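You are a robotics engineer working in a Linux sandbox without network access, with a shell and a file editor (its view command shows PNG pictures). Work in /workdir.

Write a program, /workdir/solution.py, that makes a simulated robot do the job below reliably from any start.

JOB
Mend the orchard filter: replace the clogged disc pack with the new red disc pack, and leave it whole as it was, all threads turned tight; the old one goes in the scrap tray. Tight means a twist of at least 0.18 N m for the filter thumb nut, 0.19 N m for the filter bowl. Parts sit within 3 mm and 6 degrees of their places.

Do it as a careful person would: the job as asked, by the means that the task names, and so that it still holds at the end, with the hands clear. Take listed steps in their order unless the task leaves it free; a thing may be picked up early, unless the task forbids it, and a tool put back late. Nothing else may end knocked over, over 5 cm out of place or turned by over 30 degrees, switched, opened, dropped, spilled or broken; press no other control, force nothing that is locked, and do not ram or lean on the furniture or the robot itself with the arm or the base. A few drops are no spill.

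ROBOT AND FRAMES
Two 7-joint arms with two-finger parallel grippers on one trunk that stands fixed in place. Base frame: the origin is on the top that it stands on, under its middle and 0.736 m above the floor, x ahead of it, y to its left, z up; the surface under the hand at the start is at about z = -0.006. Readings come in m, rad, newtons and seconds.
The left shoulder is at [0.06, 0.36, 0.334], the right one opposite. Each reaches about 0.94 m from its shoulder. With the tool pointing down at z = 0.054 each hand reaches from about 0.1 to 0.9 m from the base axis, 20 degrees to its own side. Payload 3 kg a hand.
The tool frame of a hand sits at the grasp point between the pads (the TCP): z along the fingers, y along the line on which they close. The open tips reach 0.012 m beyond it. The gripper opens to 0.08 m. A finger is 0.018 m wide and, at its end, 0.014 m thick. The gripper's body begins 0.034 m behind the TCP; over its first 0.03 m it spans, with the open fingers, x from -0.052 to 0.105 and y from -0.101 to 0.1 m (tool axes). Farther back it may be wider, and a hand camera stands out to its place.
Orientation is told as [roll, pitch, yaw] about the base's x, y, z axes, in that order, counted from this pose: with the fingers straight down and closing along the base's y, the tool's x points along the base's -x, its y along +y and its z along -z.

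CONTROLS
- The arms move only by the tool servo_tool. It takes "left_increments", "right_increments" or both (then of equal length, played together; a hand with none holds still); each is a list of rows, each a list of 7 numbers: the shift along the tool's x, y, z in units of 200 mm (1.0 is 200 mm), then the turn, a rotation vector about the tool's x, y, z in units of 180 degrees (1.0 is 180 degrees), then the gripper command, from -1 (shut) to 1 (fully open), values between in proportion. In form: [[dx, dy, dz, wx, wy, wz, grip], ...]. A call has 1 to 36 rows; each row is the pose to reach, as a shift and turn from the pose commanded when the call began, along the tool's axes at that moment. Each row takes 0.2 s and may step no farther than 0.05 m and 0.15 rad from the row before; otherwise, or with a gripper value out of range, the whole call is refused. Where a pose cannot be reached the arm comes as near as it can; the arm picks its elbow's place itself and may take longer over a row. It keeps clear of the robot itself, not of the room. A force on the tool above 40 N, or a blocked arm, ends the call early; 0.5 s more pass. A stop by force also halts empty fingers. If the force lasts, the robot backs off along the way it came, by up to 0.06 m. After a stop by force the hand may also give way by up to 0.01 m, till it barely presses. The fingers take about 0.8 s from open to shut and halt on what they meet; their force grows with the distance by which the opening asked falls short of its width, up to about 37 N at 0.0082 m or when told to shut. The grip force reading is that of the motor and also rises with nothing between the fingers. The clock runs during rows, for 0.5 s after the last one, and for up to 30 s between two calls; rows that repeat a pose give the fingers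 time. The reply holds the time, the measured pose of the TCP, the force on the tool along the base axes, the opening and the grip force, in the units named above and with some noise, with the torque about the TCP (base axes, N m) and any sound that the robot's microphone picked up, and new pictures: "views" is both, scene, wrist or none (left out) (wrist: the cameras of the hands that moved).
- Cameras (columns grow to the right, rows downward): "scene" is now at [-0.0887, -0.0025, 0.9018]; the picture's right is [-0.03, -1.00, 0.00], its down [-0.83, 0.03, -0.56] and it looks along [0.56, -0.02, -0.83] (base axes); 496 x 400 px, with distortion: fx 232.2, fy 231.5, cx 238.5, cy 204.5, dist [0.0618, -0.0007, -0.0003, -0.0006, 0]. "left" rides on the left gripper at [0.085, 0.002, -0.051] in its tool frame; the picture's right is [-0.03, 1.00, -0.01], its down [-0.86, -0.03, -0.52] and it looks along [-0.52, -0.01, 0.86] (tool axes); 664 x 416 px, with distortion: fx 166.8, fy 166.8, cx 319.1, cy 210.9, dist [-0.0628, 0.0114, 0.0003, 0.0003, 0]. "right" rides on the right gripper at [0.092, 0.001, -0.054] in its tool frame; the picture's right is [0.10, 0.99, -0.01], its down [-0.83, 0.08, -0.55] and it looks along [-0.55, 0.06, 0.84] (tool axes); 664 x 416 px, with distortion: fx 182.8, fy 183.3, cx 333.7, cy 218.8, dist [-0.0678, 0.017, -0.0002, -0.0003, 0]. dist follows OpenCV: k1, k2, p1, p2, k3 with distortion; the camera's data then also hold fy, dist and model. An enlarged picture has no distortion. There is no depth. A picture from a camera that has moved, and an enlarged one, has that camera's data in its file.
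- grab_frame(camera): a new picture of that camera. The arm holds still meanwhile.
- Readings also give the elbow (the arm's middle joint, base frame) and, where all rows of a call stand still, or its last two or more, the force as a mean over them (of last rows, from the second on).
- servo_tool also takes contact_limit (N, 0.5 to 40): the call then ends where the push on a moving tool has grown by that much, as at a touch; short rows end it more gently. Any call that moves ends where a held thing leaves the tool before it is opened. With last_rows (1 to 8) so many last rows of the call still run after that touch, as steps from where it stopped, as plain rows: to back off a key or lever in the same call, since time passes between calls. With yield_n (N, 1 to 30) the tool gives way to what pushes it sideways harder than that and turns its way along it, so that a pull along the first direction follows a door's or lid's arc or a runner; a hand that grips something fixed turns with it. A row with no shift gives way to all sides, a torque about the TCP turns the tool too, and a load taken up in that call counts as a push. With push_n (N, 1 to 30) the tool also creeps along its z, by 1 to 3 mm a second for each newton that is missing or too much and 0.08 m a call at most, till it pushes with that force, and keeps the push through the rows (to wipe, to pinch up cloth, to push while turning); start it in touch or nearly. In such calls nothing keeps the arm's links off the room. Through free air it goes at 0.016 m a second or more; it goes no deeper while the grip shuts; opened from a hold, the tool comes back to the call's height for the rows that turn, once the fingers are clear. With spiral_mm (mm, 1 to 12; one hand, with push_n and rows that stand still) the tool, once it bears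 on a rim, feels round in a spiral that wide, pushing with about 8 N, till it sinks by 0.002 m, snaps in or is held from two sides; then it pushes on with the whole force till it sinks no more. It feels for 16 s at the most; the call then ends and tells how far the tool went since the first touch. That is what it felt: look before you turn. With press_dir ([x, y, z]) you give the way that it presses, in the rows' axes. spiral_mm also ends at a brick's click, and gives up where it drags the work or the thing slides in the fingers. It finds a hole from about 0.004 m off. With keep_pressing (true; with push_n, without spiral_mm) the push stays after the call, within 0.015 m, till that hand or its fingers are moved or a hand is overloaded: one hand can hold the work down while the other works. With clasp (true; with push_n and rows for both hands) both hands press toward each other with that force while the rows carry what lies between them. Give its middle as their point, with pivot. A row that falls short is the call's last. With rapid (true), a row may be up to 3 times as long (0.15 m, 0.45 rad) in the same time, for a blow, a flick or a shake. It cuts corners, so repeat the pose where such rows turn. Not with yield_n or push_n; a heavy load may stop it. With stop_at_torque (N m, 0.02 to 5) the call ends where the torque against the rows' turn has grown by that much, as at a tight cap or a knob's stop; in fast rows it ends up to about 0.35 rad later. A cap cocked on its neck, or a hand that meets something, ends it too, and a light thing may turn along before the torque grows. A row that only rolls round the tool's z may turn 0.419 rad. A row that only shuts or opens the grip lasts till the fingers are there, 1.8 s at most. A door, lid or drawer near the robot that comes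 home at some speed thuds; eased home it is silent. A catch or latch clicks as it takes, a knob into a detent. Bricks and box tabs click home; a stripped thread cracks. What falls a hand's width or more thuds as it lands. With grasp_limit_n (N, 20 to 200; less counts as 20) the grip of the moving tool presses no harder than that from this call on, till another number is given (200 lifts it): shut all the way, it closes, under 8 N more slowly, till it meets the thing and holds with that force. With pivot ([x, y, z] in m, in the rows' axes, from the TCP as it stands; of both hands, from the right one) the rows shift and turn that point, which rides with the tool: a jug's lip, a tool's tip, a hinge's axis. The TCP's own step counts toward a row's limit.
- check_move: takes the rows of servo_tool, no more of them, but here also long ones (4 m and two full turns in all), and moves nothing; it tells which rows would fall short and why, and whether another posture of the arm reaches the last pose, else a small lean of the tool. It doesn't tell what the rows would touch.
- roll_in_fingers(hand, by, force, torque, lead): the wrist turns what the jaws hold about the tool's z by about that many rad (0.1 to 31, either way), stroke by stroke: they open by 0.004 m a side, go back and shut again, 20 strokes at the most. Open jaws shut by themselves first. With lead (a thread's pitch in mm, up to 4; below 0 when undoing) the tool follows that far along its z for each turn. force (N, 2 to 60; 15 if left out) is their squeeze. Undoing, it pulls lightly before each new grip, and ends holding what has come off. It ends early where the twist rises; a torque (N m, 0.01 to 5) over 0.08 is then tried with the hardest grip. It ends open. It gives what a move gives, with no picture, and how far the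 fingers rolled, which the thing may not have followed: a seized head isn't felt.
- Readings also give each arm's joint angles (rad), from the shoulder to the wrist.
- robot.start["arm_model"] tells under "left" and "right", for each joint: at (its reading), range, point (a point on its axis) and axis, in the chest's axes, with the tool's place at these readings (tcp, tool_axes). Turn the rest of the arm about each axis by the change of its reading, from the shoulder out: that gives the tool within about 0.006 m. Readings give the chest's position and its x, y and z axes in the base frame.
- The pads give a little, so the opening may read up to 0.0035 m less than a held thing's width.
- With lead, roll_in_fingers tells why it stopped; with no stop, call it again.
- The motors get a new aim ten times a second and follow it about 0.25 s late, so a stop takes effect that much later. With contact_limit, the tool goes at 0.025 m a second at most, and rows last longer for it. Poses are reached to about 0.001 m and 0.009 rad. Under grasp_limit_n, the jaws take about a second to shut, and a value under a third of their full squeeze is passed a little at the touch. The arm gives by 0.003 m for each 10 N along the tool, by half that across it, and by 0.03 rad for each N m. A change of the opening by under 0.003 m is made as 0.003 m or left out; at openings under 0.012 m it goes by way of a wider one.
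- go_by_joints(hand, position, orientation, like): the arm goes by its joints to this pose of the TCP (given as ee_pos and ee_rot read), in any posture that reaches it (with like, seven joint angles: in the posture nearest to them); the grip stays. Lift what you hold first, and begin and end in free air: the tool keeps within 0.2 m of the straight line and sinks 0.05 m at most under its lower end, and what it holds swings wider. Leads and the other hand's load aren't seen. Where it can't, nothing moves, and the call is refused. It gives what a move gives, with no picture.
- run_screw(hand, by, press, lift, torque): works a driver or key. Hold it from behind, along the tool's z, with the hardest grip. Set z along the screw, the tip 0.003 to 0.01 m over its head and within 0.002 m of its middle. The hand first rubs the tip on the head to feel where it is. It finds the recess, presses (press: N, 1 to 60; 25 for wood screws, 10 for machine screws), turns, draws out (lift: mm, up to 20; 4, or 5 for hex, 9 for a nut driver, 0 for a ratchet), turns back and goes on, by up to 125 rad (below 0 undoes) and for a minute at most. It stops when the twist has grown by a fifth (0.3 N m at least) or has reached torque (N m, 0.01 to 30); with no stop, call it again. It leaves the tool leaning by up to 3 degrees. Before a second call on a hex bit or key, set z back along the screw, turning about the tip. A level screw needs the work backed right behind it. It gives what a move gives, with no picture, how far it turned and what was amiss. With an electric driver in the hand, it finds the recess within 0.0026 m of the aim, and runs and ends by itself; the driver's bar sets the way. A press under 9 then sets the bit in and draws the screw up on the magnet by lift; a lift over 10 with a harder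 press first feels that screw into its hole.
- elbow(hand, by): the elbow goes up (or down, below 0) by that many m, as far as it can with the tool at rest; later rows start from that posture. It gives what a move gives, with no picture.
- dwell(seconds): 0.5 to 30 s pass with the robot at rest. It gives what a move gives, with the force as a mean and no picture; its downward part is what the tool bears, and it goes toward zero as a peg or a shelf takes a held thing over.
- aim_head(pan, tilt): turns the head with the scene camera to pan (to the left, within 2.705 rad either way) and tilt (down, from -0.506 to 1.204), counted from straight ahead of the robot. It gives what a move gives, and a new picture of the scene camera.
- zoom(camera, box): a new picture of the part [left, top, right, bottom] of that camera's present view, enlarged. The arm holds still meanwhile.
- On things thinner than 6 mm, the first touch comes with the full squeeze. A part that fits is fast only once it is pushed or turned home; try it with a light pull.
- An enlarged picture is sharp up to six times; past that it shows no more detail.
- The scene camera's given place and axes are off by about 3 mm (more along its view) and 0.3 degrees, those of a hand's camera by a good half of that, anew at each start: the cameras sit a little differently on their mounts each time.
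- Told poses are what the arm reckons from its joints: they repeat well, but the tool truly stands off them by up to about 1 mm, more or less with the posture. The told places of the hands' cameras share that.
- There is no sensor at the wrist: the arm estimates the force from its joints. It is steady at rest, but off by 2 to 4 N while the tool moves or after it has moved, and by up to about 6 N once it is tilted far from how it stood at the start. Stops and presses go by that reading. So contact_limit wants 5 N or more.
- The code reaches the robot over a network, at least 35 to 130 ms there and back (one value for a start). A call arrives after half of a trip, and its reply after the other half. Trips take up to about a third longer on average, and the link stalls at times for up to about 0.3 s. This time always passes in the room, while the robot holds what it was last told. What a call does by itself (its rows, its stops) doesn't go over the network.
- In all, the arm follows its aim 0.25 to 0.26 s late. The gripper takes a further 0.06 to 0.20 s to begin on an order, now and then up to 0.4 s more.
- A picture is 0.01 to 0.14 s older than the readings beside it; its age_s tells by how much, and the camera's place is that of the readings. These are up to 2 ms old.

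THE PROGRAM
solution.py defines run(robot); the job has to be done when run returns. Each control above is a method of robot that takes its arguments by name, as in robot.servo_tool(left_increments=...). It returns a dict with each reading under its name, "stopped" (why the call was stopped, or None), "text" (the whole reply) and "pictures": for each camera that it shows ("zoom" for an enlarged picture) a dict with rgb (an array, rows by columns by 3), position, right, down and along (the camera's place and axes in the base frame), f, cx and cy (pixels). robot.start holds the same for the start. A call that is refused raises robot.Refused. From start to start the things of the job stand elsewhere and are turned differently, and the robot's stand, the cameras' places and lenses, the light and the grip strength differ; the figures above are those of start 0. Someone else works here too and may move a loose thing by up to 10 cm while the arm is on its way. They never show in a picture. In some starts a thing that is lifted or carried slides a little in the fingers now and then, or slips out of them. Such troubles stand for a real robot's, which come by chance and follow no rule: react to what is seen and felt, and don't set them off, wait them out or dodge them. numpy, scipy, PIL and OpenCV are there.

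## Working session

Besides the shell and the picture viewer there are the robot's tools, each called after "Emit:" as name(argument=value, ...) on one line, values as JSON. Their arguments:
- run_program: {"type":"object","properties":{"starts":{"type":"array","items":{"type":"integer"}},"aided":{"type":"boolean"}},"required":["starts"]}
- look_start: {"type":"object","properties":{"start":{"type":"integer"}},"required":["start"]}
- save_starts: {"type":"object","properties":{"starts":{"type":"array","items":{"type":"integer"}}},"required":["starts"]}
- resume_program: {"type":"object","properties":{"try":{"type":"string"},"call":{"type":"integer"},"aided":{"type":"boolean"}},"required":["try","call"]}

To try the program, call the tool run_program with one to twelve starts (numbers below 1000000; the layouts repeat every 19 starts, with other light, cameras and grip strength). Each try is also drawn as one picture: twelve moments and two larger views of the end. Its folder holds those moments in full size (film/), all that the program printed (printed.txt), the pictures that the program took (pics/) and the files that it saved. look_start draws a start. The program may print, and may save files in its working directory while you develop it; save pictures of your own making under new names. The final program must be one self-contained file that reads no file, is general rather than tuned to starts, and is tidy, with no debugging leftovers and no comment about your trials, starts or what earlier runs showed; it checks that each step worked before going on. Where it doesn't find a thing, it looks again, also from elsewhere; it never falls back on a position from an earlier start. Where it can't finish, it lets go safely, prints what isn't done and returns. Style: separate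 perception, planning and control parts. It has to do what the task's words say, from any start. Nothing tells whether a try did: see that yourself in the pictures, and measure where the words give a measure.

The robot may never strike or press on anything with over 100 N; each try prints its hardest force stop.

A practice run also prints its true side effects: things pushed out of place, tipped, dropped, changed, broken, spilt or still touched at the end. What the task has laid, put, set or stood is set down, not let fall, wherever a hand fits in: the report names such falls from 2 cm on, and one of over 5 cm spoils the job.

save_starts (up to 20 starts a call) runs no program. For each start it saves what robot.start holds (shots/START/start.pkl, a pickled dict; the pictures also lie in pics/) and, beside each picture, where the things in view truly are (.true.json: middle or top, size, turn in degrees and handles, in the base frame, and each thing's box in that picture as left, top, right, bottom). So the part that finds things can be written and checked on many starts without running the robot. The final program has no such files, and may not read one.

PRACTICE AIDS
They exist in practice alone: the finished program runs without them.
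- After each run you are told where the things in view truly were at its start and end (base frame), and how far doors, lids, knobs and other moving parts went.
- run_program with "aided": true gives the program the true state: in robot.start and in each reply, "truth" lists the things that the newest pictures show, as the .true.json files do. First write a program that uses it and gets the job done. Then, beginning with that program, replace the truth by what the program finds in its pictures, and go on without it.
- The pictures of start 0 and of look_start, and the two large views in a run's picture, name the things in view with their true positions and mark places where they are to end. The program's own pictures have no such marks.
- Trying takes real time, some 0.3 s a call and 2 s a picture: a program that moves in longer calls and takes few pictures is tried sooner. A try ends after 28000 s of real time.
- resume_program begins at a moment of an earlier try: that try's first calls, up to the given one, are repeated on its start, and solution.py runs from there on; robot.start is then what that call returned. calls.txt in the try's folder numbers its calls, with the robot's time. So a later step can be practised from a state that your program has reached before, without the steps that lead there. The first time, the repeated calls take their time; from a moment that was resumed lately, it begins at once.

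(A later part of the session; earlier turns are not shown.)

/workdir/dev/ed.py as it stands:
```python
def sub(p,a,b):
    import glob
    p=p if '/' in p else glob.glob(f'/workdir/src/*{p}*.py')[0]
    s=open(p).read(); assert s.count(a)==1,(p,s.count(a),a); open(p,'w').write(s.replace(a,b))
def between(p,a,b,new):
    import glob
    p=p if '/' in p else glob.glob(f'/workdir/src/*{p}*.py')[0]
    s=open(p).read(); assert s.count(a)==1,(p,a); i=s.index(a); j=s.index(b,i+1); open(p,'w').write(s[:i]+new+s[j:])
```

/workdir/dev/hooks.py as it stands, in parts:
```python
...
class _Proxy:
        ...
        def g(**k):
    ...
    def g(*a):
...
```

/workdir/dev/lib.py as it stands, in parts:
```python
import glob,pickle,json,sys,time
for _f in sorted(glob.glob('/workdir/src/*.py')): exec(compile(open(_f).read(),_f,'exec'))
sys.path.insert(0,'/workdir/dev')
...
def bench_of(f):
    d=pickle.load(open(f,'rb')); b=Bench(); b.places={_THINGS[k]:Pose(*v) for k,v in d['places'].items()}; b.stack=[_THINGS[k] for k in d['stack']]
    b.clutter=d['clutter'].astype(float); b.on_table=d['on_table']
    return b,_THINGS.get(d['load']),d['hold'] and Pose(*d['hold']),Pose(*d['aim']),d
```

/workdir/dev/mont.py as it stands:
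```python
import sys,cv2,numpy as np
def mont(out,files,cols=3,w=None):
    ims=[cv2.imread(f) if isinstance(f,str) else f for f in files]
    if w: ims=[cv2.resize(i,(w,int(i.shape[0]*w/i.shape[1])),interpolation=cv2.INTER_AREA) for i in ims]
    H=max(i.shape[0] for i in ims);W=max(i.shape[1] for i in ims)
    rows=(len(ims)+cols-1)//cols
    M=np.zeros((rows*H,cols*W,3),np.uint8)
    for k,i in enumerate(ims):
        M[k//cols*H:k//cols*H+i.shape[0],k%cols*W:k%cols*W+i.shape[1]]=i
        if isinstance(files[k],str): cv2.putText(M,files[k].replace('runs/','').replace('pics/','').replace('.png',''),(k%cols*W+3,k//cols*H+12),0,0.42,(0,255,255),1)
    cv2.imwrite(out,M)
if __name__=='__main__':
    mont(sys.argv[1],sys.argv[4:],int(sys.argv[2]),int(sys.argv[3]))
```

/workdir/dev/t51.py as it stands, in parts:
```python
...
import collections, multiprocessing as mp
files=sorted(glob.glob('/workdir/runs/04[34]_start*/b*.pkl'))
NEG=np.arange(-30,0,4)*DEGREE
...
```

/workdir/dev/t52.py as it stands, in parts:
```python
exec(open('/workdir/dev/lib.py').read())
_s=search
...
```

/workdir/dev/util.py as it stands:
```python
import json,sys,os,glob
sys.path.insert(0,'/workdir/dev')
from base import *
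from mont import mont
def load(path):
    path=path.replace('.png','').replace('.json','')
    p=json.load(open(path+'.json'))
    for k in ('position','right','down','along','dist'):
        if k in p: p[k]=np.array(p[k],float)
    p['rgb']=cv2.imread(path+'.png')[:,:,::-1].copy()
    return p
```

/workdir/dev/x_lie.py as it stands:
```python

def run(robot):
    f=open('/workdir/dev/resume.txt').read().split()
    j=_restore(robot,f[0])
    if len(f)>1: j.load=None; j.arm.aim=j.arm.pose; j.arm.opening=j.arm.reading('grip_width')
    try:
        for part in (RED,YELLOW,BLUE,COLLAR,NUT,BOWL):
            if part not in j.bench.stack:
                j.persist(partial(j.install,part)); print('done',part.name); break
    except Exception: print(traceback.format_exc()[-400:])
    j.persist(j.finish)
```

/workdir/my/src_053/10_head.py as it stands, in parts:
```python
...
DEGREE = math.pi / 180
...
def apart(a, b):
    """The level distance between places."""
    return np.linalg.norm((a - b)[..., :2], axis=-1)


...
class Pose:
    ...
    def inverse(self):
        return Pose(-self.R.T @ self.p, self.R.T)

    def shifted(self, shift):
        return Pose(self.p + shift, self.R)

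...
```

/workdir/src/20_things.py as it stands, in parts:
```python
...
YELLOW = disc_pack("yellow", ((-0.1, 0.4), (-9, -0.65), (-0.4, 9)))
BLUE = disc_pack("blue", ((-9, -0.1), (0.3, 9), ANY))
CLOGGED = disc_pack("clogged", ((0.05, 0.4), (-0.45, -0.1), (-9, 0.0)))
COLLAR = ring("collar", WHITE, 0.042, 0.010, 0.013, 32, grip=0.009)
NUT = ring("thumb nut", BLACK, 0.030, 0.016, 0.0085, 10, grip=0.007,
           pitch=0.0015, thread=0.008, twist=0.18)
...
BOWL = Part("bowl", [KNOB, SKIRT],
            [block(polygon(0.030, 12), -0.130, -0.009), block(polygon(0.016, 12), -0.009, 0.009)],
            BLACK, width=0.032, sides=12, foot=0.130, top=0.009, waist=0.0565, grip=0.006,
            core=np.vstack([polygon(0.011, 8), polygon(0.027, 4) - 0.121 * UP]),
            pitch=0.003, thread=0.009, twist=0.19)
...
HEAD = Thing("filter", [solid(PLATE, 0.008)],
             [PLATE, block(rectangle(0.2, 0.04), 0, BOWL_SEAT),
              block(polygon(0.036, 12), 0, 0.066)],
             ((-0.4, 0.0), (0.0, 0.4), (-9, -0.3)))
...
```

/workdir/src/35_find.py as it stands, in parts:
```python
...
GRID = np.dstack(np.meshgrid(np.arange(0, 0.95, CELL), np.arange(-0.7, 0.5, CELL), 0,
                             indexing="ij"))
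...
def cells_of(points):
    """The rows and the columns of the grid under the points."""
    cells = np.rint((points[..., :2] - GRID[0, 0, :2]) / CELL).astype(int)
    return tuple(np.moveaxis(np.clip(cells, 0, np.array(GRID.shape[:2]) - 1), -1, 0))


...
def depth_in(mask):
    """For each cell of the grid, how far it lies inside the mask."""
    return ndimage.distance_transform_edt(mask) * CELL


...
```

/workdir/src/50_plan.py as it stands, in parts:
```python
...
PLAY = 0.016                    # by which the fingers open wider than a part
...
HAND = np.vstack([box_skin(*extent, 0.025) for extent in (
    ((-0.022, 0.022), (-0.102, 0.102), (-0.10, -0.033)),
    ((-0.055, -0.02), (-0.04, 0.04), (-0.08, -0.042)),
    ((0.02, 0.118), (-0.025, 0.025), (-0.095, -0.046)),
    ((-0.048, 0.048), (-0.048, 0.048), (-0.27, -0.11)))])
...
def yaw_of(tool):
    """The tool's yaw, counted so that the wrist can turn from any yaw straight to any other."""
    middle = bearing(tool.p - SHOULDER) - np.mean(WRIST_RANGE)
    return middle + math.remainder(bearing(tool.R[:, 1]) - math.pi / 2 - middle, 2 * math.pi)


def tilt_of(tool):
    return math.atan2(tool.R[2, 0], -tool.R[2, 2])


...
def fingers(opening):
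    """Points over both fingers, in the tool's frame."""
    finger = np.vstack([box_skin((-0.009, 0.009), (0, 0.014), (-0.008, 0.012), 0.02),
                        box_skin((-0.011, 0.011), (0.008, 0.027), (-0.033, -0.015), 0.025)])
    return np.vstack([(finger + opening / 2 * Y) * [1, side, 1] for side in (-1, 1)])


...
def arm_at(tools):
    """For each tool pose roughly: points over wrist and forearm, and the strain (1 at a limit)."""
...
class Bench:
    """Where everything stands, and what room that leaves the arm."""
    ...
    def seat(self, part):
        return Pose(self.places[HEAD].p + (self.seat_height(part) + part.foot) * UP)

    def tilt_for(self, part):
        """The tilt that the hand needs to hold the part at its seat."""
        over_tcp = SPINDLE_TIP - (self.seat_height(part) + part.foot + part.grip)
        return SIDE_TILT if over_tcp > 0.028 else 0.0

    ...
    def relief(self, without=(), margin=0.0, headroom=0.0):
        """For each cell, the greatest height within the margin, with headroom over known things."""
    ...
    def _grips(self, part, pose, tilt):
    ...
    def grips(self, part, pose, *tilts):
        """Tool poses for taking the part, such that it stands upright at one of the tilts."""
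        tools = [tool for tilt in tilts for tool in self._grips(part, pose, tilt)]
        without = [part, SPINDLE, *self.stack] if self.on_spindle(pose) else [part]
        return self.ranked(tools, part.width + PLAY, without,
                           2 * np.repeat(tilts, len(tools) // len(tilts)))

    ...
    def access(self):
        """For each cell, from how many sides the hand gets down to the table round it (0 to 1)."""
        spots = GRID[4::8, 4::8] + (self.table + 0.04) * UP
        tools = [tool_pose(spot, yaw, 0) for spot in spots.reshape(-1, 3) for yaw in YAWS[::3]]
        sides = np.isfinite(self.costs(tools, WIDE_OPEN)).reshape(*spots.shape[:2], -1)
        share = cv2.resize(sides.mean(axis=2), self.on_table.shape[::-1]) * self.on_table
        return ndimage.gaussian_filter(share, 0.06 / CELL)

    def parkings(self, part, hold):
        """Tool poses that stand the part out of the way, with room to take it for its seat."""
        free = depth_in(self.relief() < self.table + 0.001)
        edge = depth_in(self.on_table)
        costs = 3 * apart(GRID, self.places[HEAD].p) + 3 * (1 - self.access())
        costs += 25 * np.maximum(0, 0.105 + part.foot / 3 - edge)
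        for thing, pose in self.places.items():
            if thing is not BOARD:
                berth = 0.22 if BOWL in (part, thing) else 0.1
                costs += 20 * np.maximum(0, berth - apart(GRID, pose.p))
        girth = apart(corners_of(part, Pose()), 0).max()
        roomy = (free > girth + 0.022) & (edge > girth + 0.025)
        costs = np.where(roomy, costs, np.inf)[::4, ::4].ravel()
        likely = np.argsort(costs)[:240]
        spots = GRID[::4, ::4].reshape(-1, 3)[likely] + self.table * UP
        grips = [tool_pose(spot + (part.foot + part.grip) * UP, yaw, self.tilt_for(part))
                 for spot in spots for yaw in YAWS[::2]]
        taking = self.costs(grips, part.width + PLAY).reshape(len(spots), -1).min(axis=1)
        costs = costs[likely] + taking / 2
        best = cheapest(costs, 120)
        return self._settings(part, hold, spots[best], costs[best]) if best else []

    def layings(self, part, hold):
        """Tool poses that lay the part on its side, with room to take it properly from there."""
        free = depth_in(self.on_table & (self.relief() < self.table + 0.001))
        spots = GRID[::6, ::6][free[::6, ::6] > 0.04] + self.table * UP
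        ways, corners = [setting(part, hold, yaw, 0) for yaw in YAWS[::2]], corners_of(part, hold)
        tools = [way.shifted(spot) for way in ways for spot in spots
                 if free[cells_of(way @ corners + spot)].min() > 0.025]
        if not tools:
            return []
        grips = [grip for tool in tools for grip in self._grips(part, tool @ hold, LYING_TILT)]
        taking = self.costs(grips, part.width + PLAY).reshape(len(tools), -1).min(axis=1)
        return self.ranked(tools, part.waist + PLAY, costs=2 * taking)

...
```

View /workdir/my/a_3_3.png

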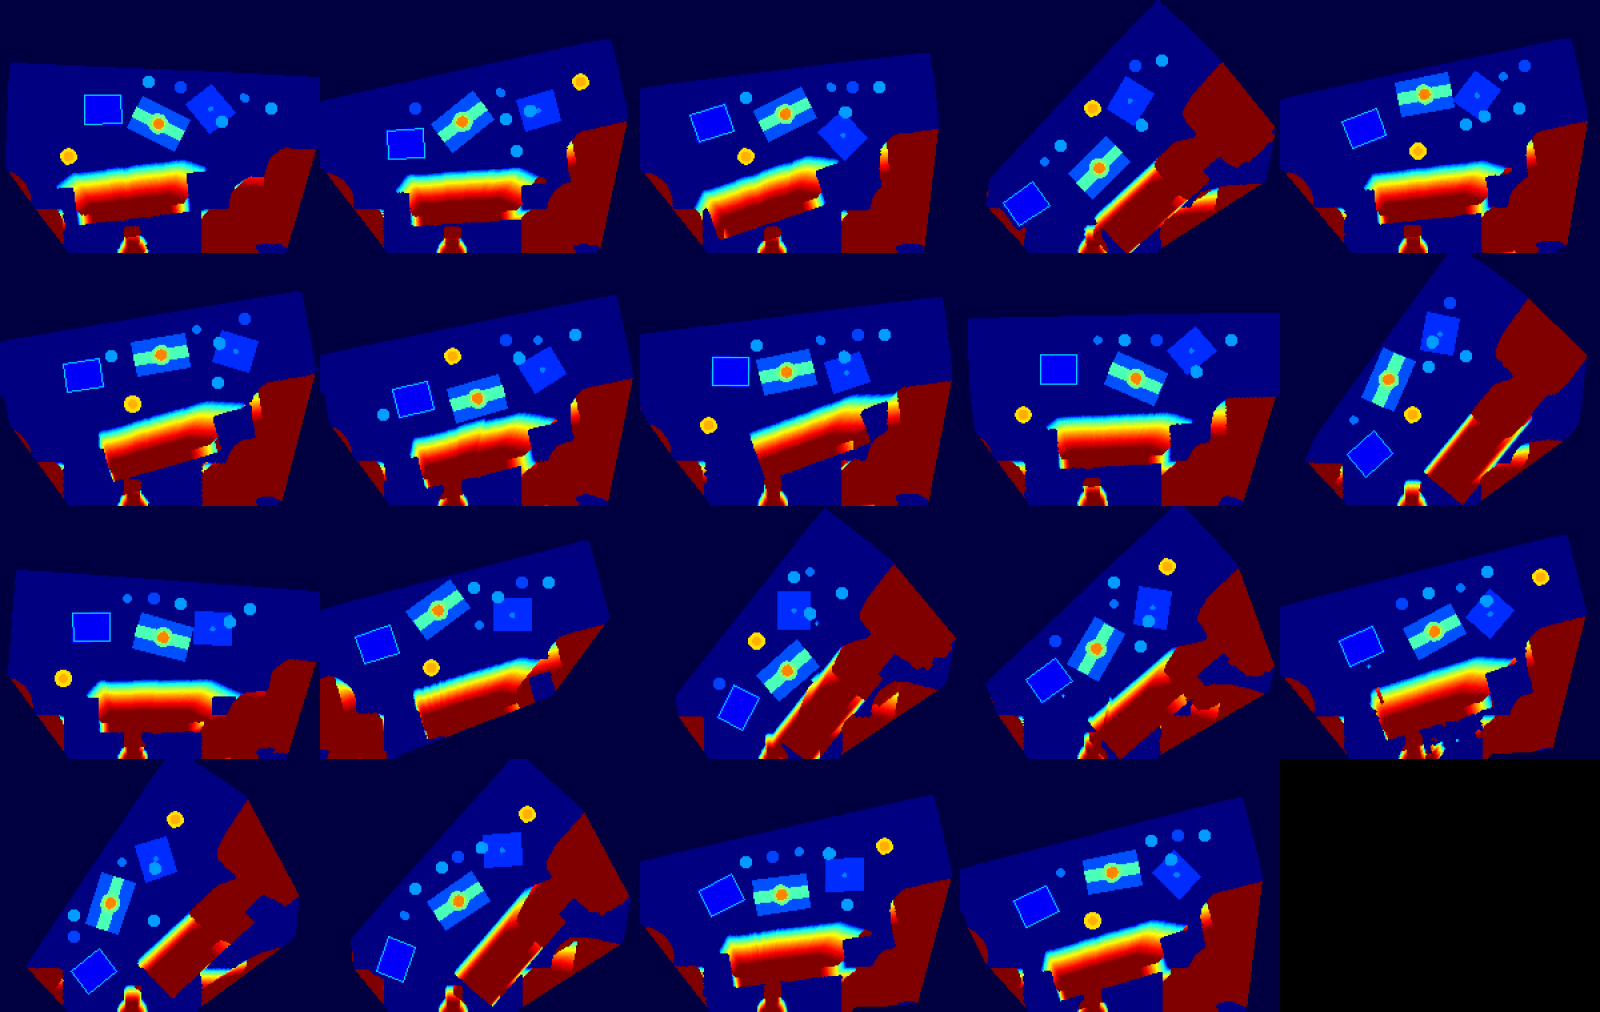

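```bash
cd /workdir && cat > dev/t53.py <<'E'
import glob
src=''.join(open(f).read() for f in sorted(glob.glob('/workdir/src/*.py')))
exec(open('/workdir/dev/lib.py').read())
import inspect,textwrap,re
s=open('/workdir/src/50_plan.py').read(); i=s.index('    def parkings'); j=s.index('    def layings')
body=textwrap.dedent(s[i:j]).replace('3 * apart(GRID, self.places[HEAD].p) + 3 * (1','W[0] * apart(GRID, self.places[HEAD].p) + W[1] * (1').replace('25 * np.maximum(0, 0.105 + part.foot / 3 - edge)','W[2] * np.maximum(0, W[3] - edge)')
exec(body); Bench.parkings=parkings
import multiprocessing as mp
L={}
for dd in sorted(glob.glob('runs/04[34]_start*')):
    L[int(dd.split('start')[1])%19]=sorted(glob.glob(dd+'/b*.pkl'))[0]
def one(a):
    global W
    l,W=a
    b,part,hold,aim,d=bench_of(L[l]); b.stack=[CLOGGED,YELLOW,BLUE,COLLAR,NUT,BOWL]
    part=BOWL; g=b.grips(part,b.seat(part),b.tilt_for(part)); h=g[0].inverse()@b.seat(part); b.stack.pop()
    p=(b.parkings(part,h)[0]@h).p
    return depth_in(b.on_table)[cells_of(p)],b.access()[cells_of(p)],apart(p,b.places[HEAD].p)
np.set_printoptions(precision=2)
for W in eval(sys.argv[1]):
    with mp.Pool(2) as P: A=np.array(P.map(one,[(l,W) for l in sorted(L)]))
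    print(W); print(' edge',A[:,0]); print(' acc ',A[:,1]); print(' dist',A[:,2],flush=True)
E
python3 dev/t53.py "[(3,3,15,.11),(3,3,40,.12),(3,5,40,.12),(2,5,40,.13),(2,6,40,.14)]"
```

```text
(3, 3, 15, 0.11)
 edge [0.22 0.1  0.1  0.09 0.09 0.11 0.08 0.18 0.07 0.25 0.06 0.11 0.06 0.11 0.1  0.13 0.07 0.11 0.1 ]
 acc  [0.46 0.53 0.36 0.8  0.61 0.47 0.76 0.5  0.74 0.43 0.64 0.52 0.71 0.76 0.68 0.75 0.65 0.57 0.53]
 dist [0.36 0.46 0.43 0.23 0.39 0.45 0.21 0.35 0.19 0.16 0.19 0.45 0.22 0.37 0.16 0.37 0.2  0.45 0.44]
(3, 3, 40, 0.12)
 edge [0.22 0.12 0.12 0.12 0.12 0.12 0.11 0.18 0.12 0.25 0.16 0.12 0.11 0.12 0.12 0.13 0.12 0.11 0.12]
 acc  [0.46 0.43 0.25 0.81 0.46 0.37 0.78 0.5  0.48 0.43 0.36 0.45 0.72 0.71 0.64 0.75 0.6  0.57 0.45]
 dist [0.36 0.47 0.44 0.2  0.42 0.44 0.17 0.35 0.46 0.16 0.4  0.45 0.16 0.38 0.15 0.37 0.2  0.45 0.43]
(3, 5, 40, 0.12)
 edge [0.21 0.12 0.12 0.12 0.11 0.11 0.11 0.19 0.1  0.25 0.17 0.12 0.11 0.12 0.12 0.13 0.12 0.11 0.1 ]
 acc  [0.55 0.43 0.25 0.81 0.56 0.47 0.78 0.58 0.73 0.43 0.44 0.45 0.72 0.76 0.67 0.75 0.6  0.57 0.53]
 dist [0.37 0.47 0.44 0.2  0.38 0.45 0.17 0.34 0.18 0.16 0.4  0.45 0.16 0.36 0.17 0.37 0.2  0.45 0.44]
(2, 5, 40, 0.13)
 edge [0.21 0.12 0.13 0.13 0.13 0.11 0.13 0.19 0.12 0.25 0.17 0.12 0.13 0.12 0.12 0.13 0.12 0.13 0.1 ]
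 acc  [0.55 0.43 0.18 0.66 0.49 0.47 0.73 0.58 0.48 0.43 0.44 0.45 0.68 0.76 0.64 0.75 0.6  0.51 0.53]
 dist [0.37 0.47 0.44 0.41 0.38 0.45 0.16 0.34 0.46 0.16 0.4  0.45 0.15 0.36 0.15 0.37 0.2  0.44 0.44]
(2, 6, 40, 0.14)
 edge [0.21 0.14 0.22 0.12 0.13 0.17 0.13 0.19 0.17 0.25 0.18 0.14 0.13 0.14 0.14 0.14 0.14 0.14 0.1 ]
 acc  [0.55 0.34 0.32 0.81 0.43 0.46 0.73 0.58 0.53 0.43 0.52 0.37 0.68 0.7  0.61 0.68 0.61 0.6  0.53]
 dist [0.37 0.47 0.33 0.2  0.4  0.44 0.16 0.34 0.46 0.16 0.39 0.44 0.15 0.37 0.16 0.39 0.35 0.39 0.44]
```

```bash
cd /workdir && python3 - <<'E'
exec(open('/workdir/dev/ed.py').read())
sub('plan','''        costs = 3 * apart(GRID, self.places[HEAD].p) + 3 * (1 - self.access())
        costs += 25 * np.maximum(0, 0.105 + part.foot / 3 - edge)
''','''        costs = 2.5 * apart(GRID, self.places[HEAD].p) + 5 * (1 - self.access())
        costs += 40 * np.maximum(0, 0.1 + part.foot / 4 - edge)
''')
E
python3 dev/t48.py "[(3,3)]" | cut -c1-600
```

```text
(3, 3) risk [0. 0. 0. 0. 0.] cost mean 1.49 worst [9. 9. 9. 9.] dist [0.32 0.21 0.23 0.23 0.33]
[(0, 0, 9.0), (0, 1, 9.0), (1, 0, 9.0), (1, 1, 9.0), (4, 0, 9.0), (4, 1, 9.0), (5, 0, 9.0), (5, 1, 9.0), (7, 0, 9.0), (7, 1, 9.0), (9, 0, 9.0), (9, 1, 9.0), (10, 0, 9.0), (10, 1, 9.0), (11, 0, 3.6), (12, 0, 9.0), (12, 1, 9.0), (13, 0, 9.0), (13, 1, 9.0), (14, 0, 9.0), (14, 1, 9.0), (15, 0, 9.0), (15, 1, 9.0), (16, 0, 9.0), (16, 1, 9.0), (18, 0, 9.0), (18, 1, 9.0)]
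```

View /workdir/my/a_3_3.png

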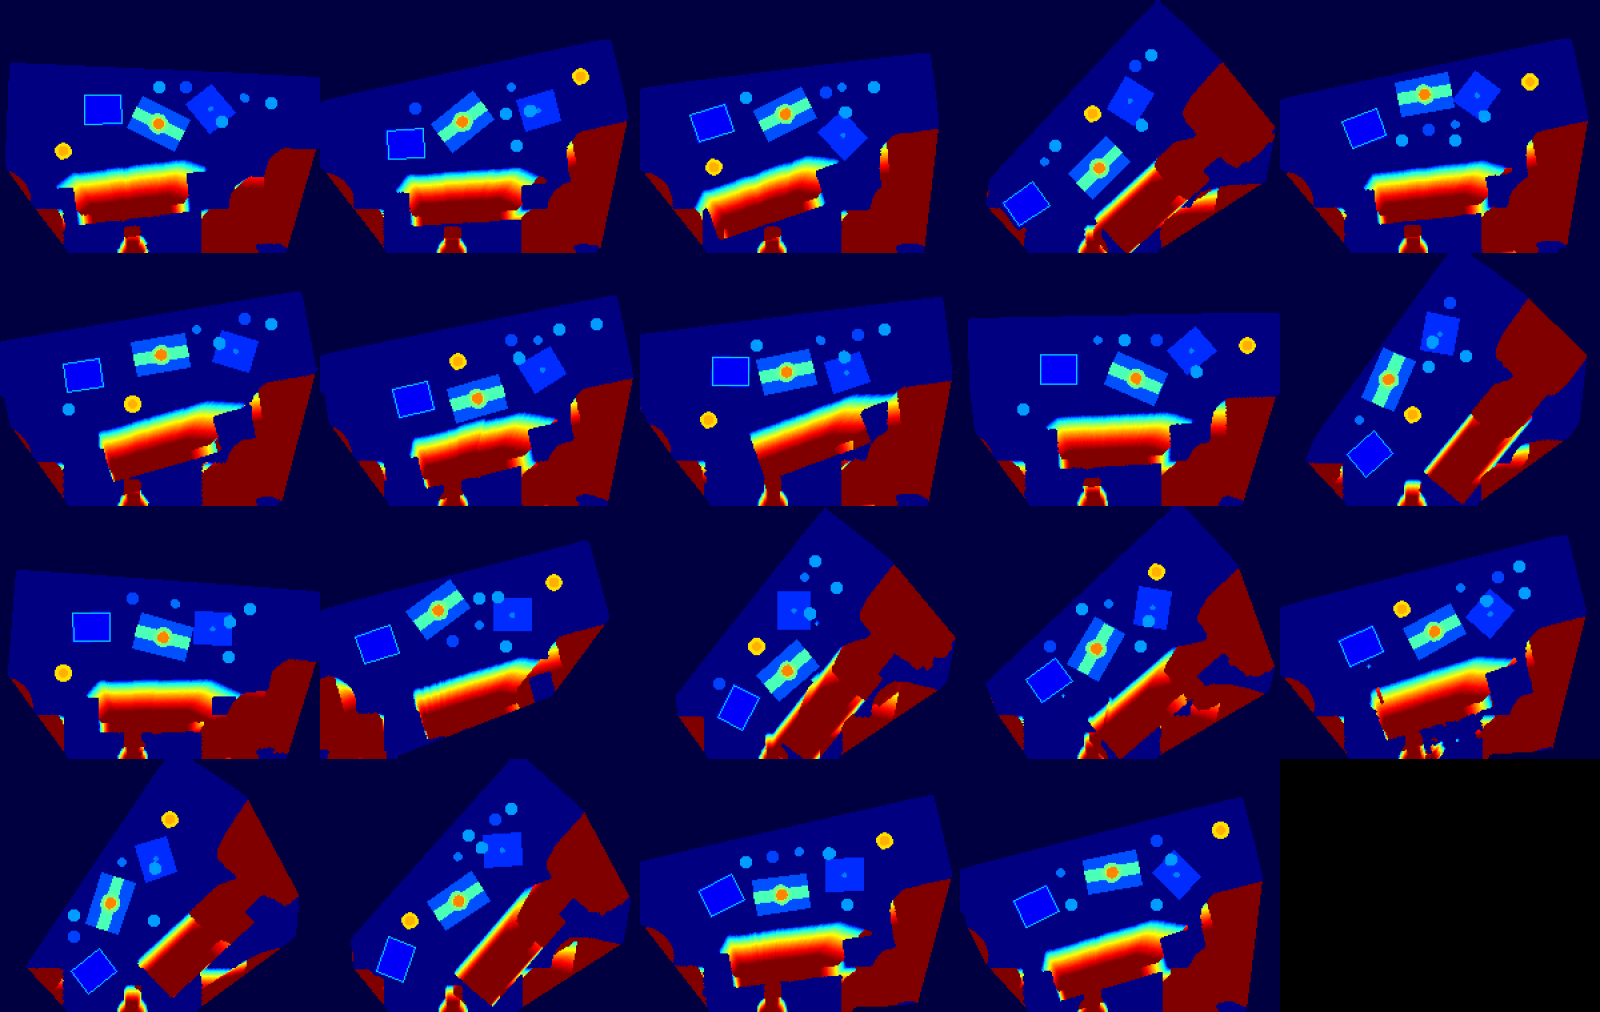

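```bash
cd /workdir && ls runs/053_start5032/b*.pkl runs/053_start5005/b*.pkl | tr '\n' ' '; grep -n "TROUBLE" runs/053_start5005/dev.log | head -3; sed -n 40,50p runs/053_start5005/calls.txt | cut -c1-150; echo /workdir/runs/053_start5032/b417.pkl > dev/resume.txt; sh dev/build.sh "x_lie.py" || cat dev/build.sh; cat dev/build.sh; tail -5 solution.py
```

```text
runs/053_start5005/b043.pkl runs/053_start5005/b045.pkl runs/053_start5005/b047.pkl runs/053_start5005/b102.pkl runs/053_start5005/b110.pkl runs/053_start5005/b162.pkl runs/053_start5005/b170.pkl runs/053_start5005/b222.pkl runs/053_start5005/b230.pkl runs/053_start5005/b282.pkl runs/053_start5005/b290.pkl runs/053_start5005/b342.pkl runs/053_start5032/b055.pkl runs/053_start5032/b1023.pkl runs/053_start5032/b1027.pkl runs/053_start5032/b1054.pkl runs/053_start5032/b1074.pkl runs/053_start5032/b1078.pkl runs/053_start5032/b1094.pkl runs/053_start5032/b1102.pkl runs/053_start5032/b1111.pkl runs/053_start5032/b1144.pkl runs/053_start5032/b115.pkl runs/053_start5032/b1174.pkl runs/053_start5032/b1197.pkl runs/053_start5032/b1201.pkl runs/053_start5032/b1222.pkl runs/053_start5032/b1226.pkl runs/053_start5032/b1230.pkl runs/053_start5032/b1238.pkl runs/053_start5032/b1242.pkl runs/053_start5032/b1246.pkl runs/053_start5032/b1271.pkl runs/053_start5032/b138.pkl runs/053_start5032/b154.pkl runs/053_start5032/b174.pkl runs/053_start5032/b179.pkl runs/053_start5032/b206.pkl runs/053_start5032/b226.pkl runs/053_start5032/b231.pkl runs/053_start5032/b250.pkl runs/053_start5032/b271.pkl runs/053_start5032/b290.pkl runs/053_start5032/b310.pkl runs/053_start5032/b330.pkl runs/053_start5032/b350.pkl runs/053_start5032/b369.pkl runs/053_start5032/b389.pkl runs/053_start5032/b408.pkl runs/053_start5032/b410.pkl runs/053_start5032/b412.pkl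 runs/053_start5032/b417.pkl runs/053_start5032/b425.pkl runs/053_start5032/b429.pkl runs/053_start5032/b469.pkl runs/053_start5032/b513.pkl runs/053_start5032/b538.pkl runs/053_start5032/b554.pkl runs/053_start5032/b558.pkl runs/053_start5032/b574.pkl runs/053_start5032/b582.pkl runs/053_start5032/b591.pkl runs/053_start5032/b652.pkl runs/053_start5032/b678.pkl runs/053_start5032/b682.pkl runs/053_start5032/b686.pkl runs/053_start5032/b703.pkl runs/053_start5032/b711.pkl runs/053_start5032/b719.pkl runs/053_start5032/b723.pkl runs/053_start5032/b743.pkl runs/053_start5032/b751.pkl runs/053_start5032/b766.pkl runs/053_start5032/b798.pkl runs/053_start5032/b815.pkl runs/053_start5032/b823.pkl runs/053_start5032/b827.pkl runs/053_start5032/b849.pkl runs/053_start5032/b853.pkl runs/053_start5032/b870.pkl runs/053_start5032/b878.pkl runs/053_start5032/b886.pkl runs/053_start5032/b890.pkl runs/053_start5032/b914.pkl runs/053_start5032/b922.pkl runs/053_start5032/b931.pkl runs/053_start5032/b964.pkl runs/053_start5032/b985.pkl runs/053_start5032/b993.pkl 24:[45 86] TROUBLE a part slipped out of the fingers
55:[102 194] TROUBLE the bowl is not to be found within reach
88:[162 317] TROUBLE the bowl is not to be found within reach
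40 75.1 s servo_tool
41 80.0 s servo_tool
42 80.8 s servo_tool
43 80.9 s zoom
44 81.7 s check_move
45 86.2 s servo_tool
46 87.2 s servo_tool
47 88.4 s servo_tool
48 89.5 s servo_tool
49 89.7 s check_move
50 91.7 s servo_tool
1897 solution.py
cd /workdir; if [ "$1" = final ]; then cat src/*.py > solution.py; else cat src/*.py dev/hooks.py $1 > solution.py; fi; python3 -m py_compile solution.py && rm -rf __pycache__; wc -l solution.py
    b.clutter=d['clutter'].astype(float); b.on_table=d['on_table']; j.load=T.get(d['load']); j.hold=d['hold'] and Pose(*d['hold'])
    j.arm.aim=Pose(*d['aim']); j.arm.opening=d['opening']; j.eyes.mount=Pose(*d['mount']); j.eyes.scene_error=d['scene_error']
    j.overview=Overview(Picture(d['scene'][1]),b.table)
    if 'explained' in d: j.overview.explained=d['explained']
    return jcat: x_lie.py: No such file or directory
```

```bash
cd /workdir && sh dev/build.sh "dev/x_lie.py"; cat runs/053_start5032/calls.txt | sed -n 415,419p; ls runs | tail -5
```

```text
1908 solution.py
415 606.6 s servo_tool
416 607.5 s servo_tool
417 607.6 s zoom
418 608.7 s check_move
419 610.5 s servo_tool
053_start5097
054_start5032
055_start5032
056_start5032
057_start5032
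```

Emit:
resume_program(try="053_start5032", call=417, aided=true)

```text
start 5032: the program ran to its end; ended at 1089 s after 283 calls; force stops 0; side effects: none; picture: runs/058_start5032/film.png
truly, at the start (base frame, m): filter head middle [0.415, -0.022, 0.077], turned 124.0 degrees; red disc pack middle [0.614, -0.109, 0.016], turned 155.0 degrees; yellow disc pack middle [0.415, -0.022, 0.099], turned 124.0 degrees; blue disc pack middle [0.415, -0.022, 0.121], turned 124.0 degrees; filter collar middle [0.415, -0.022, 0.137], turned 124.0 degrees; filter thumb nut middle [0.415, -0.022, 0.151], turned -138.0 degrees; filter bowl middle [0.415, -0.022, 0.124], turned 124.0 degrees; clogged disc pack middle [0.415, -0.022, 0.077], turned 124.0 degrees; filter scrap top [0.195, 0.214, 0.002], turned 160.0 degrees; orchard filter leaflet middle [0.239, -0.211, 0.131], turned 139.0 degrees; filter spares board middle [0.603, -0.187, 0.007], turned 92.0 degrees
truly, at the end (base frame, m): filter head middle [0.415, -0.022, 0.077], turned 124.0 degrees; red disc pack middle [0.415, -0.022, 0.077], turned 151.0 degrees; yellow disc pack middle [0.415, -0.022, 0.099], turned 132.0 degrees; blue disc pack middle [0.415, -0.022, 0.121], turned 169.0 degrees; filter collar middle [0.415, -0.021, 0.137], turned 134.0 degrees; filter thumb nut middle [0.453, 0.059, 0.013], turned 124.0 degrees; filter bowl middle [0.4, 0.18, 0.068], turned 78.0 degrees; clogged disc pack middle [0.19, 0.215, 0.013], turned 14.0 degrees; filter scrap top [0.195, 0.214, 0.002], turned 160.0 degrees; orange t-shirt middle [0.555, -0.532, 0.036], its own corners (two of the hem, then the upper outer ends) [[0.599, -0.481, 0.006], [0.564, -0.525, 0.006], [0.462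, -0.493, 0.005], [0.649, -0.543, 0.005]], the middle of its top edge [0.478, -0.602, 0.006], 21% lying open; small wash basket middle [0.545, -0.528, 0.031], turned 138.0 degrees
Trying again, since the thumb nut had to be slid into the open.
Trying again, since the thumb nut had to be slid into the open.
Trying again, since the thumb nut had to be slid into the open.
Trying again, since the thumb nut had to be slid into the open.
Trying again, since the thumb nut had to be slid into the open.
Trying again, since the thumb nut had to be slid into the open.
Trying again, since the thumb nut had to be slid into the open.
Trying again, since the thumb nut had to be slid into the open.
, in seek
    if pose and (tool := self.reach_for(part, pose, tilt)):
                         ~~~~~~~~~~~~~~^^^^^^^^^^^^^^^^^^
  File "solution.py", line 1623, in reach_for
    self.slide_out(part)
    ~~~~~~~~~~~~~~^^^^^^
  File "solution.py", line 1645, in slide_out
    raise Trouble(f"the {part.name} had to be slid into the open")
<run_path>.Trouble: the thumb nut had to be slid into the open
```

```bash
cd /workdir && grep -v "PRED\|UNCLEAR\|check:" runs/058_start5032/dev.log | cut -c1-175 | head -70
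```

```text
[3 609] install thumb nut
[6 614]    at [415. -22. 157.] yaw 30 tilt 0 gaps [113. 104. 104. 104.] q [ 0.5  0.   0.3  2.4 -0.   0.7  0.2]
[8 615]    find_upright thumb nut [0.31] NONE 0.1s
[8 615] pick_up thumb nut
[11 621]    at [392.  71. 159.] yaw 135 tilt 30 gaps [76. 48. 30. 30.] q [ 0.7  0.4  0.4  2.  -0.8  1.1 -0.7]
[13 622]    find_loose thumb nut [0.86, 0.79] off [-0.2 -0.2  8.4] lean 0.0 ERR [-0.2 -0.5  0.8] lean 0.0/0 0.9s
[13 622] TROUBLE the arm has no room to get there
[16 629]    at [433.  37.  41.] yaw 15 tilt 60 gaps [ 16. -43. -81. -99.] q [0.6 0.9 0.2 1.3 0.3 1.9 0.4]
[18 630]    find_loose thumb nut [0.88, 0.89] off [-0.1 -0.1  8.3] lean 0.0 ERR [-0.3 -0.6  1.1] lean 0.0/0 0.9s
[20 637]     servo_tool stopped in row 18 (right hand): TOUCH z 42.2 F [ 4.3 -1.8  3.2] Tz -0.19 w 0.0
[21 639] TROUBLE the thumb nut had to be slid into the open
[23 642] install thumb nut
[23 642] pick_up thumb nut
[26 645]    at [523.  36. 121.] yaw -15 tilt 30 gaps [128. 128. 106.  95.] q [0.5 0.7 0.  1.5 0.4 1.3 0.6]
[28 646]    find_loose thumb nut [0.25, 0.5] NONE 1.0s
[31 654]    at [440.  84. 258.] yaw 135 tilt 30 gaps [146. 130. 130. 130.] q [ 0.7  0.3  0.4  1.9 -0.7  1.2 -1. ]
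[35 661]    at [490.  53. 106.] yaw 15 tilt 30 gaps [117. 117. 116.  26.] q [0.6 0.8 0.1 1.3 0.1 1.4 0.4]
[37 661]    find_loose thumb nut [0.88, 0.88] off [ 0.8 -0.2 22.5] lean 0.0 ERR [0.6 0.1 0.9] lean 0.0/0 1.0s
[37 661] TROUBLE the arm has no room to get there
[39 666]    at [446.  40.  42.] yaw 0 tilt 44 gaps [ 17.  12.  -4. -38.] q [0.5 0.7 0.1 1.7 0.4 1.4 0.5]
[41 666]    find_loose thumb nut [0.84, 0.9] off [0.2 0.2 7.2] lean 4.5 ERR [0.7 0.3 0.1] lean 4.5/0 1.0s
[43 673]     servo_tool stopped in row 19 (right hand): TOUCH z 43.4 F [ 2.7 -2.5  1.6] Tz -0.18 w 0.0
[44 676] TROUBLE the thumb nut had to be slid into the open
[46 678] install thumb nut
[46 678] pick_up thumb nut
[49 682]    at [541.  27. 121.] yaw -15 tilt 30 gaps [131. 131. 128. 106.] q [0.5 0.8 0.  1.5 0.4 1.3 0.6]
[51 682]    find_loose thumb nut [0.39, 0.65] NONE 0.9s
[54 690]    at [457.  75. 258.] yaw 135 tilt 30 gaps [164. 148. 130. 130.] q [ 0.7  0.3  0.3  1.9 -0.7  1.2 -1. ]
[59 699]    at [559. -73. 106.] yaw -15 tilt 30 gaps [110. 110. 108. 108.] q [ 0.4  0.7 -0.   1.6  0.3  1.3  0.5]
[61 700]    find_loose thumb nut [0.2, 0.63] NONE 0.9s
[64 707]    at [354.  65. 150.] yaw 120 tilt 30 gaps [67. 48. 30. 21.] q [ 0.8  0.4  0.3  2.  -0.6  1.2 -0.6]
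[66 708]    find_loose thumb nut [0.46, 0.62] NONE 1.0s
[68 713]    at [506.  58. 106.] yaw 0 tilt 30 gaps [117. 117. 114.  92.] q [0.6 0.8 0.1 1.4 0.2 1.4 0.5]
[70 714]    find_loose thumb nut [0.35, 0.89] off [-2.1 -1.5 15.4] lean 37.1 ERR [ 0.3 -0.4  0.8] lean 37.1/37 1.0s
[70 714] TROUBLE the arm has no room to get there
[73 724]    at [456.  57.  38.] yaw 180 tilt -36 gaps [  7.   7. -42. -60.] q [ 0.2  0.7  0.6  1.7  0.   1.3 -2.4]
[75 724]    find_loose thumb nut [0.34, 0.92] off [ 0.3 -0.1 15.4] lean 37.0 ERR [ 0.6 -0.5  0.8] lean 37.0/37 0.9s
[77 731]     servo_tool stopped in row 17 (right hand): TOUCH z 42.0 F [ 0.7 -1.9  1.7] Tz -0.1 w 0.0
[78 734] TROUBLE the thumb nut had to be slid into the open
[80 736] install thumb nut
[80 736] pick_up thumb nut
[83 741]    at [478.  87. 142.] yaw 120 tilt 30 gaps [64. 46. 30. 14.] q [ 0.9  0.6  0.2  1.7 -0.6  1.2 -0.8]
[85 742]    find_loose thumb nut [0.12, 0.39] NONE 1.0s
[87 746]    at [459.  69. 258.] yaw 150 tilt 30 gaps [181. 148. 130. 130.] q [ 0.7  0.2  0.2  2.1 -0.7  1.  -1.2]
[91 752]    at [ 547. -173.  106.] yaw 75 tilt 30 gaps [70. 70. 70. 61.] q [ 0.6  0.5 -0.1  1.9 -0.4  1.1 -0.5]
[93 752]    find_loose thumb nut [0.25, 0.6] NONE 1.0s
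[95 757]    at [559. -73. 106.] yaw -15 tilt 30 gaps [110. 110. 108. 108.] q [ 0.5  0.7 -0.1  1.6  0.4  1.3  0.4]
[97 758]    find_loose thumb nut [0.21, 0.61] NONE 0.9s
[100 765]    at [353.  65. 150.] yaw 120 tilt 30 gaps [67. 48. 30. 21.] q [ 0.9  0.4  0.2  2.  -0.6  1.1 -0.6]
[102 766]    find_loose thumb nut [0.44, 0.6] NONE 1.0s
[105 775]    at [ 400. -600.  420.] yaw 0 tilt 0 gaps [170. 170. 170. 170.] q [ 0.1 -0.6 -0.6  2.3 -0.3  1.3 -0.3]
[109 787]    at [506.  57. 106.] yaw 0 tilt 30 gaps [117. 117. 114.  92.] q [0.6 0.8 0.  1.4 0.3 1.4 0.5]
[111 788]    find_loose thumb nut [0.37, 0.92] off [-1.6 -0.3 15.5] lean 37.4 ERR [ 0.2 -0.6  0.8] lean 37.4/37 1.1s
[111 788] TROUBLE the arm has no room to get there
[114 797]    at [456.  56.  38.] yaw 180 tilt -36 gaps [  7.   7. -42. -60.] q [ 0.3  0.7  0.5  1.7  0.1  1.3 -2.4]
[116 798]    find_loose thumb nut [0.33, 0.91] off [ 0.2 -0.2 15.2] lean 37.3 ERR [ 0.4 -0.8  0.5] lean 37.3/37 1.2s
[118 804]     servo_tool stopped in row 17 (right hand): TOUCH z 41.8 F [ 2.8 -0.9  1.4] Tz -0.05 w 0.0
[119 808] TROUBLE the thumb nut had to be slid into the open
[121 810] install thumb nut
[121 810] pick_up thumb nut
[124 815]    at [478.  87. 142.] yaw 120 tilt 30 gaps [64. 46. 30. 14.] q [ 0.9  0.6  0.1  1.7 -0.6  1.2 -0.8]
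[126 816]    find_loose thumb nut [0.11, 0.57] NONE 1.0s
[128 819]    at [459.  68. 258.] yaw 150 tilt 30 gaps [181. 164. 130. 130.] q [ 0.8  0.2  0.2  2.1 -0.7  1.  -1.2]
[132 825]    at [ 547. -172.  106.] yaw 75 tilt 30 gaps [70. 70. 70. 61.] q [ 0.6  0.5 -0.1  1.9 -0.3  1.1 -0.6]
[134 826]    find_loose thumb nut [0.24, 0.6] NONE 1.1s
[136 831]    at [559. -72. 106.] yaw -15 tilt 30 gaps [110. 110. 108. 108.] q [ 0.5  0.7 -0.2  1.6  0.4  1.3  0.4]
[138 832]    find_loose thumb nut [0.2, 0.66] NONE 1.1s
[141 839]    at [353.  65. 150.] yaw 120 tilt 30 gaps [67. 48. 30. 21.] q [ 1.   0.4  0.2  2.  -0.5  1.1 -0.6]
[143 840]    find_loose thumb nut [0.43, 0.64] NONE 1.1s
[146 849]    at [ 400. -600.  420.] yaw 0 tilt 0 gaps [170. 170. 170. 170.] q [ 0.2 -0.6 -0.6  2.3 -0.3  1.3 -0.3]
```

View /workdir/runs/058_start5032/film.png

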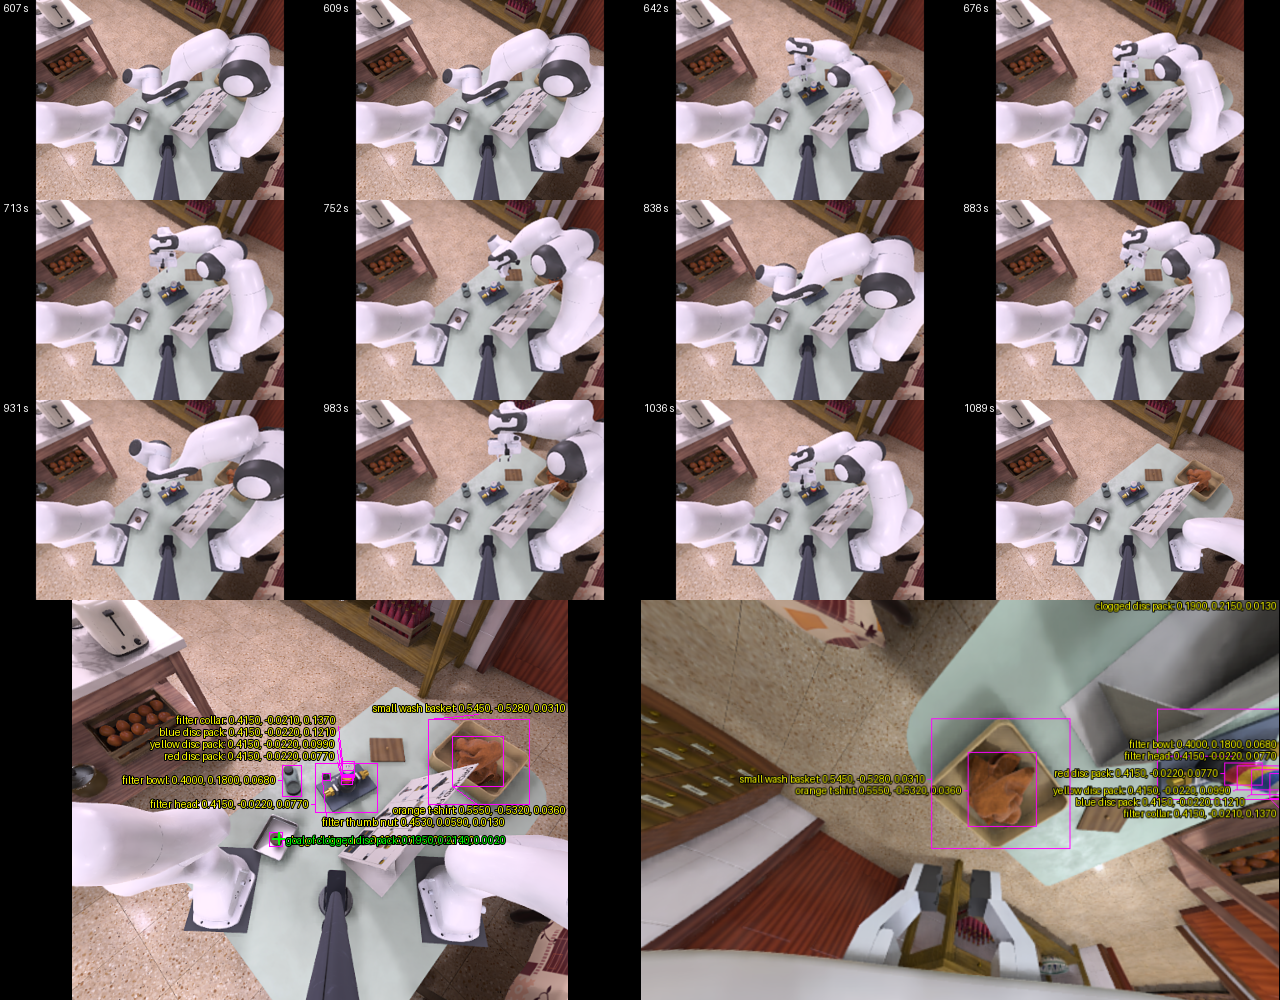

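```bash
cd /workdir && cat dev/t51.py | head -50; python3 - <<'E'
exec(open('/workdir/dev/lib.py').read())
b,part,hold,aim,d=bench_of('runs/058_start5032/b070.pkl')
p=b.places[NUT]; print(b.places[HEAD].inverse()@p.p, b.places[HEAD].R.T@p.axis)
for tilt in (0,10,20,30):
  for t in b._grips(NUT,p,tilt*DEGREE):
    for up in (0,0.003,0.005):
        t2=t.shifted(up*p.axis)
        F=t2@fingers(NUT.width+PLAY); H=t2@HAND; r=b.relief([NUT],0.005); A=arm_at([t2])
        print(tilt,round(yaw_of(t)/DEGREE),round(tilt_of(t)/DEGREE),up,'fing %.4f hand %.4f arm %.3f strain %.2f'%((F[:,2]-r[cells_of(F)]).min(),(H[:,2]-r[cells_of(H)]).min(),(A[0][0][:,2]-r[cells_of(A[0][0])]).min(),A[1][0]))
E
```

```text
exec(open('/workdir/dev/lib.py').read())
import collections, multiprocessing as mp
files=sorted(glob.glob('/workdir/runs/04[34]_start*/b*.pkl'))
NEG=np.arange(-30,0,4)*DEGREE
def kind(b,part,pose):
    return ('regular' if (b.grips(part,pose,0.0,SIDE_TILT) or b.grips(part,pose,*TILTS)) else 'makeshift' if b.makeshift_grips(part,pose) else 'neg' if b.grips(part,pose,*NEG) else 'touch' if b.touches(part,pose,b.way_out(part,pose)) else 'none')
def one(k):
    rng=np.random.default_rng(k); f=files[rng.integers(len(files))]
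    b,part,hold,aim,d=bench_of(f)
    if not part or HEAD not in b.places: return
    rel=b.relief(); lying=rng.random()<(0.8 if part is BOWL else 0.3)
    for _ in range(200):
        s=rng.random(); spot=(s*aim.p+(1-s)*b.places[HEAD].p+rng.normal(0,0.06,3))*LEVEL
        pose=resting(part,spot,turn(math.pi/2*heading(rng.uniform(0,7))) if lying else np.eye(3))
        C=corners_of(part,pose); h=rel[filled(rel.shape,np.dstack(cells_of(C)[::-1]))].max()
        if h<b.table+0.013 and b.on_table[cells_of(spot)]: break
    else: return
    pose=b.places[part]=pose.shifted(h*UP)
    return ('pack' if 'pack' in part.name else part.name,'lying' if lying else 'upright'),kind(b,part,pose),f,pose.p,pose.axis
b=bench_of('runs/053_start5032/b417.pkl')[0]; print(kind(b,NUT,b.places[NUT]))
with mp.Pool() as p: R=[r for r in p.map(one,range(1500)) if r]
C=collections.defaultdict(collections.Counter)
for r in R: C[r[0]][r[1]]+=1
for k in sorted(C): print(k,sorted(C[k].items()))
pickle.dump(R,open('/tmp/mc.pkl','wb'))
[ 0.0432 -0.077   0.0154] [ 0.0024 -0.6037  0.7972]
0 34 37 0 fing 0.0049 hand -0.0871 arm 0.122 strain 0.75
0 34 37 0.003 fing 0.0073 hand -0.0715 arm 0.125 strain 0.76
0 34 37 0.005 fing 0.0089 hand -0.0699 arm 0.126 strain 0.76
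0 214 -37 0 fing 0.0049 hand -0.0871 arm 0.122 strain 0.89
0 214 -37 0.003 fing 0.0073 hand -0.0715 arm 0.125 strain 0.89
0 214 -37 0.005 fing 0.0089 hand -0.0699 arm 0.126 strain 0.89
10 34 47 0 fing 0.0063 hand -0.0777 arm 0.155 strain 0.93
10 34 47 0.003 fing 0.0087 hand -0.0753 arm 0.158 strain 0.94
10 34 47 0.005 fing 0.0103 hand -0.0737 arm 0.159 strain 0.94
10 214 -27 0 fing 0.0025 hand -0.0808 arm 0.108 strain 0.89
10 214 -27 0.003 fing 0.0048 hand -0.0784 arm 0.110 strain 0.89
10 214 -27 0.005 fing 0.0064 hand -0.0768 arm 0.112 strain 0.89
20 34 57 0 fing 0.0070 hand -0.0823 arm 0.136 strain 1.10
20 34 57 0.003 fing 0.0093 hand -0.0799 arm 0.138 strain 1.11
20 34 57 0.005 fing 0.0109 hand -0.0783 arm 0.139 strain 1.11
20 214 -17 0 fing 0.0002 hand -0.0751 arm 0.085 strain 0.88
20 214 -17 0.003 fing 0.0026 hand -0.0727 arm 0.088 strain 0.88
20 214 -17 0.005 fing 0.0042 hand -0.0711 arm 0.089 strain 0.88
30 34 67 0 fing 0.0081 hand -0.1076 arm 0.110 strain 1.27
30 34 67 0.003 fing 0.0105 hand -0.0850 arm 0.112 strain 1.27
30 34 67 0.005 fing 0.0121 hand -0.0834 arm 0.114 strain 1.28
30 214 -7 0 fing -0.0018 hand -0.0702 arm 0.033 strain 0.87
30 214 -7 0.003 fing 0.0104 hand -0.0678 arm 0.036 strain 0.87
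30 214 -7 0.005 fing 0.0120 hand -0.0662 arm 0.037 strain 0.87
```

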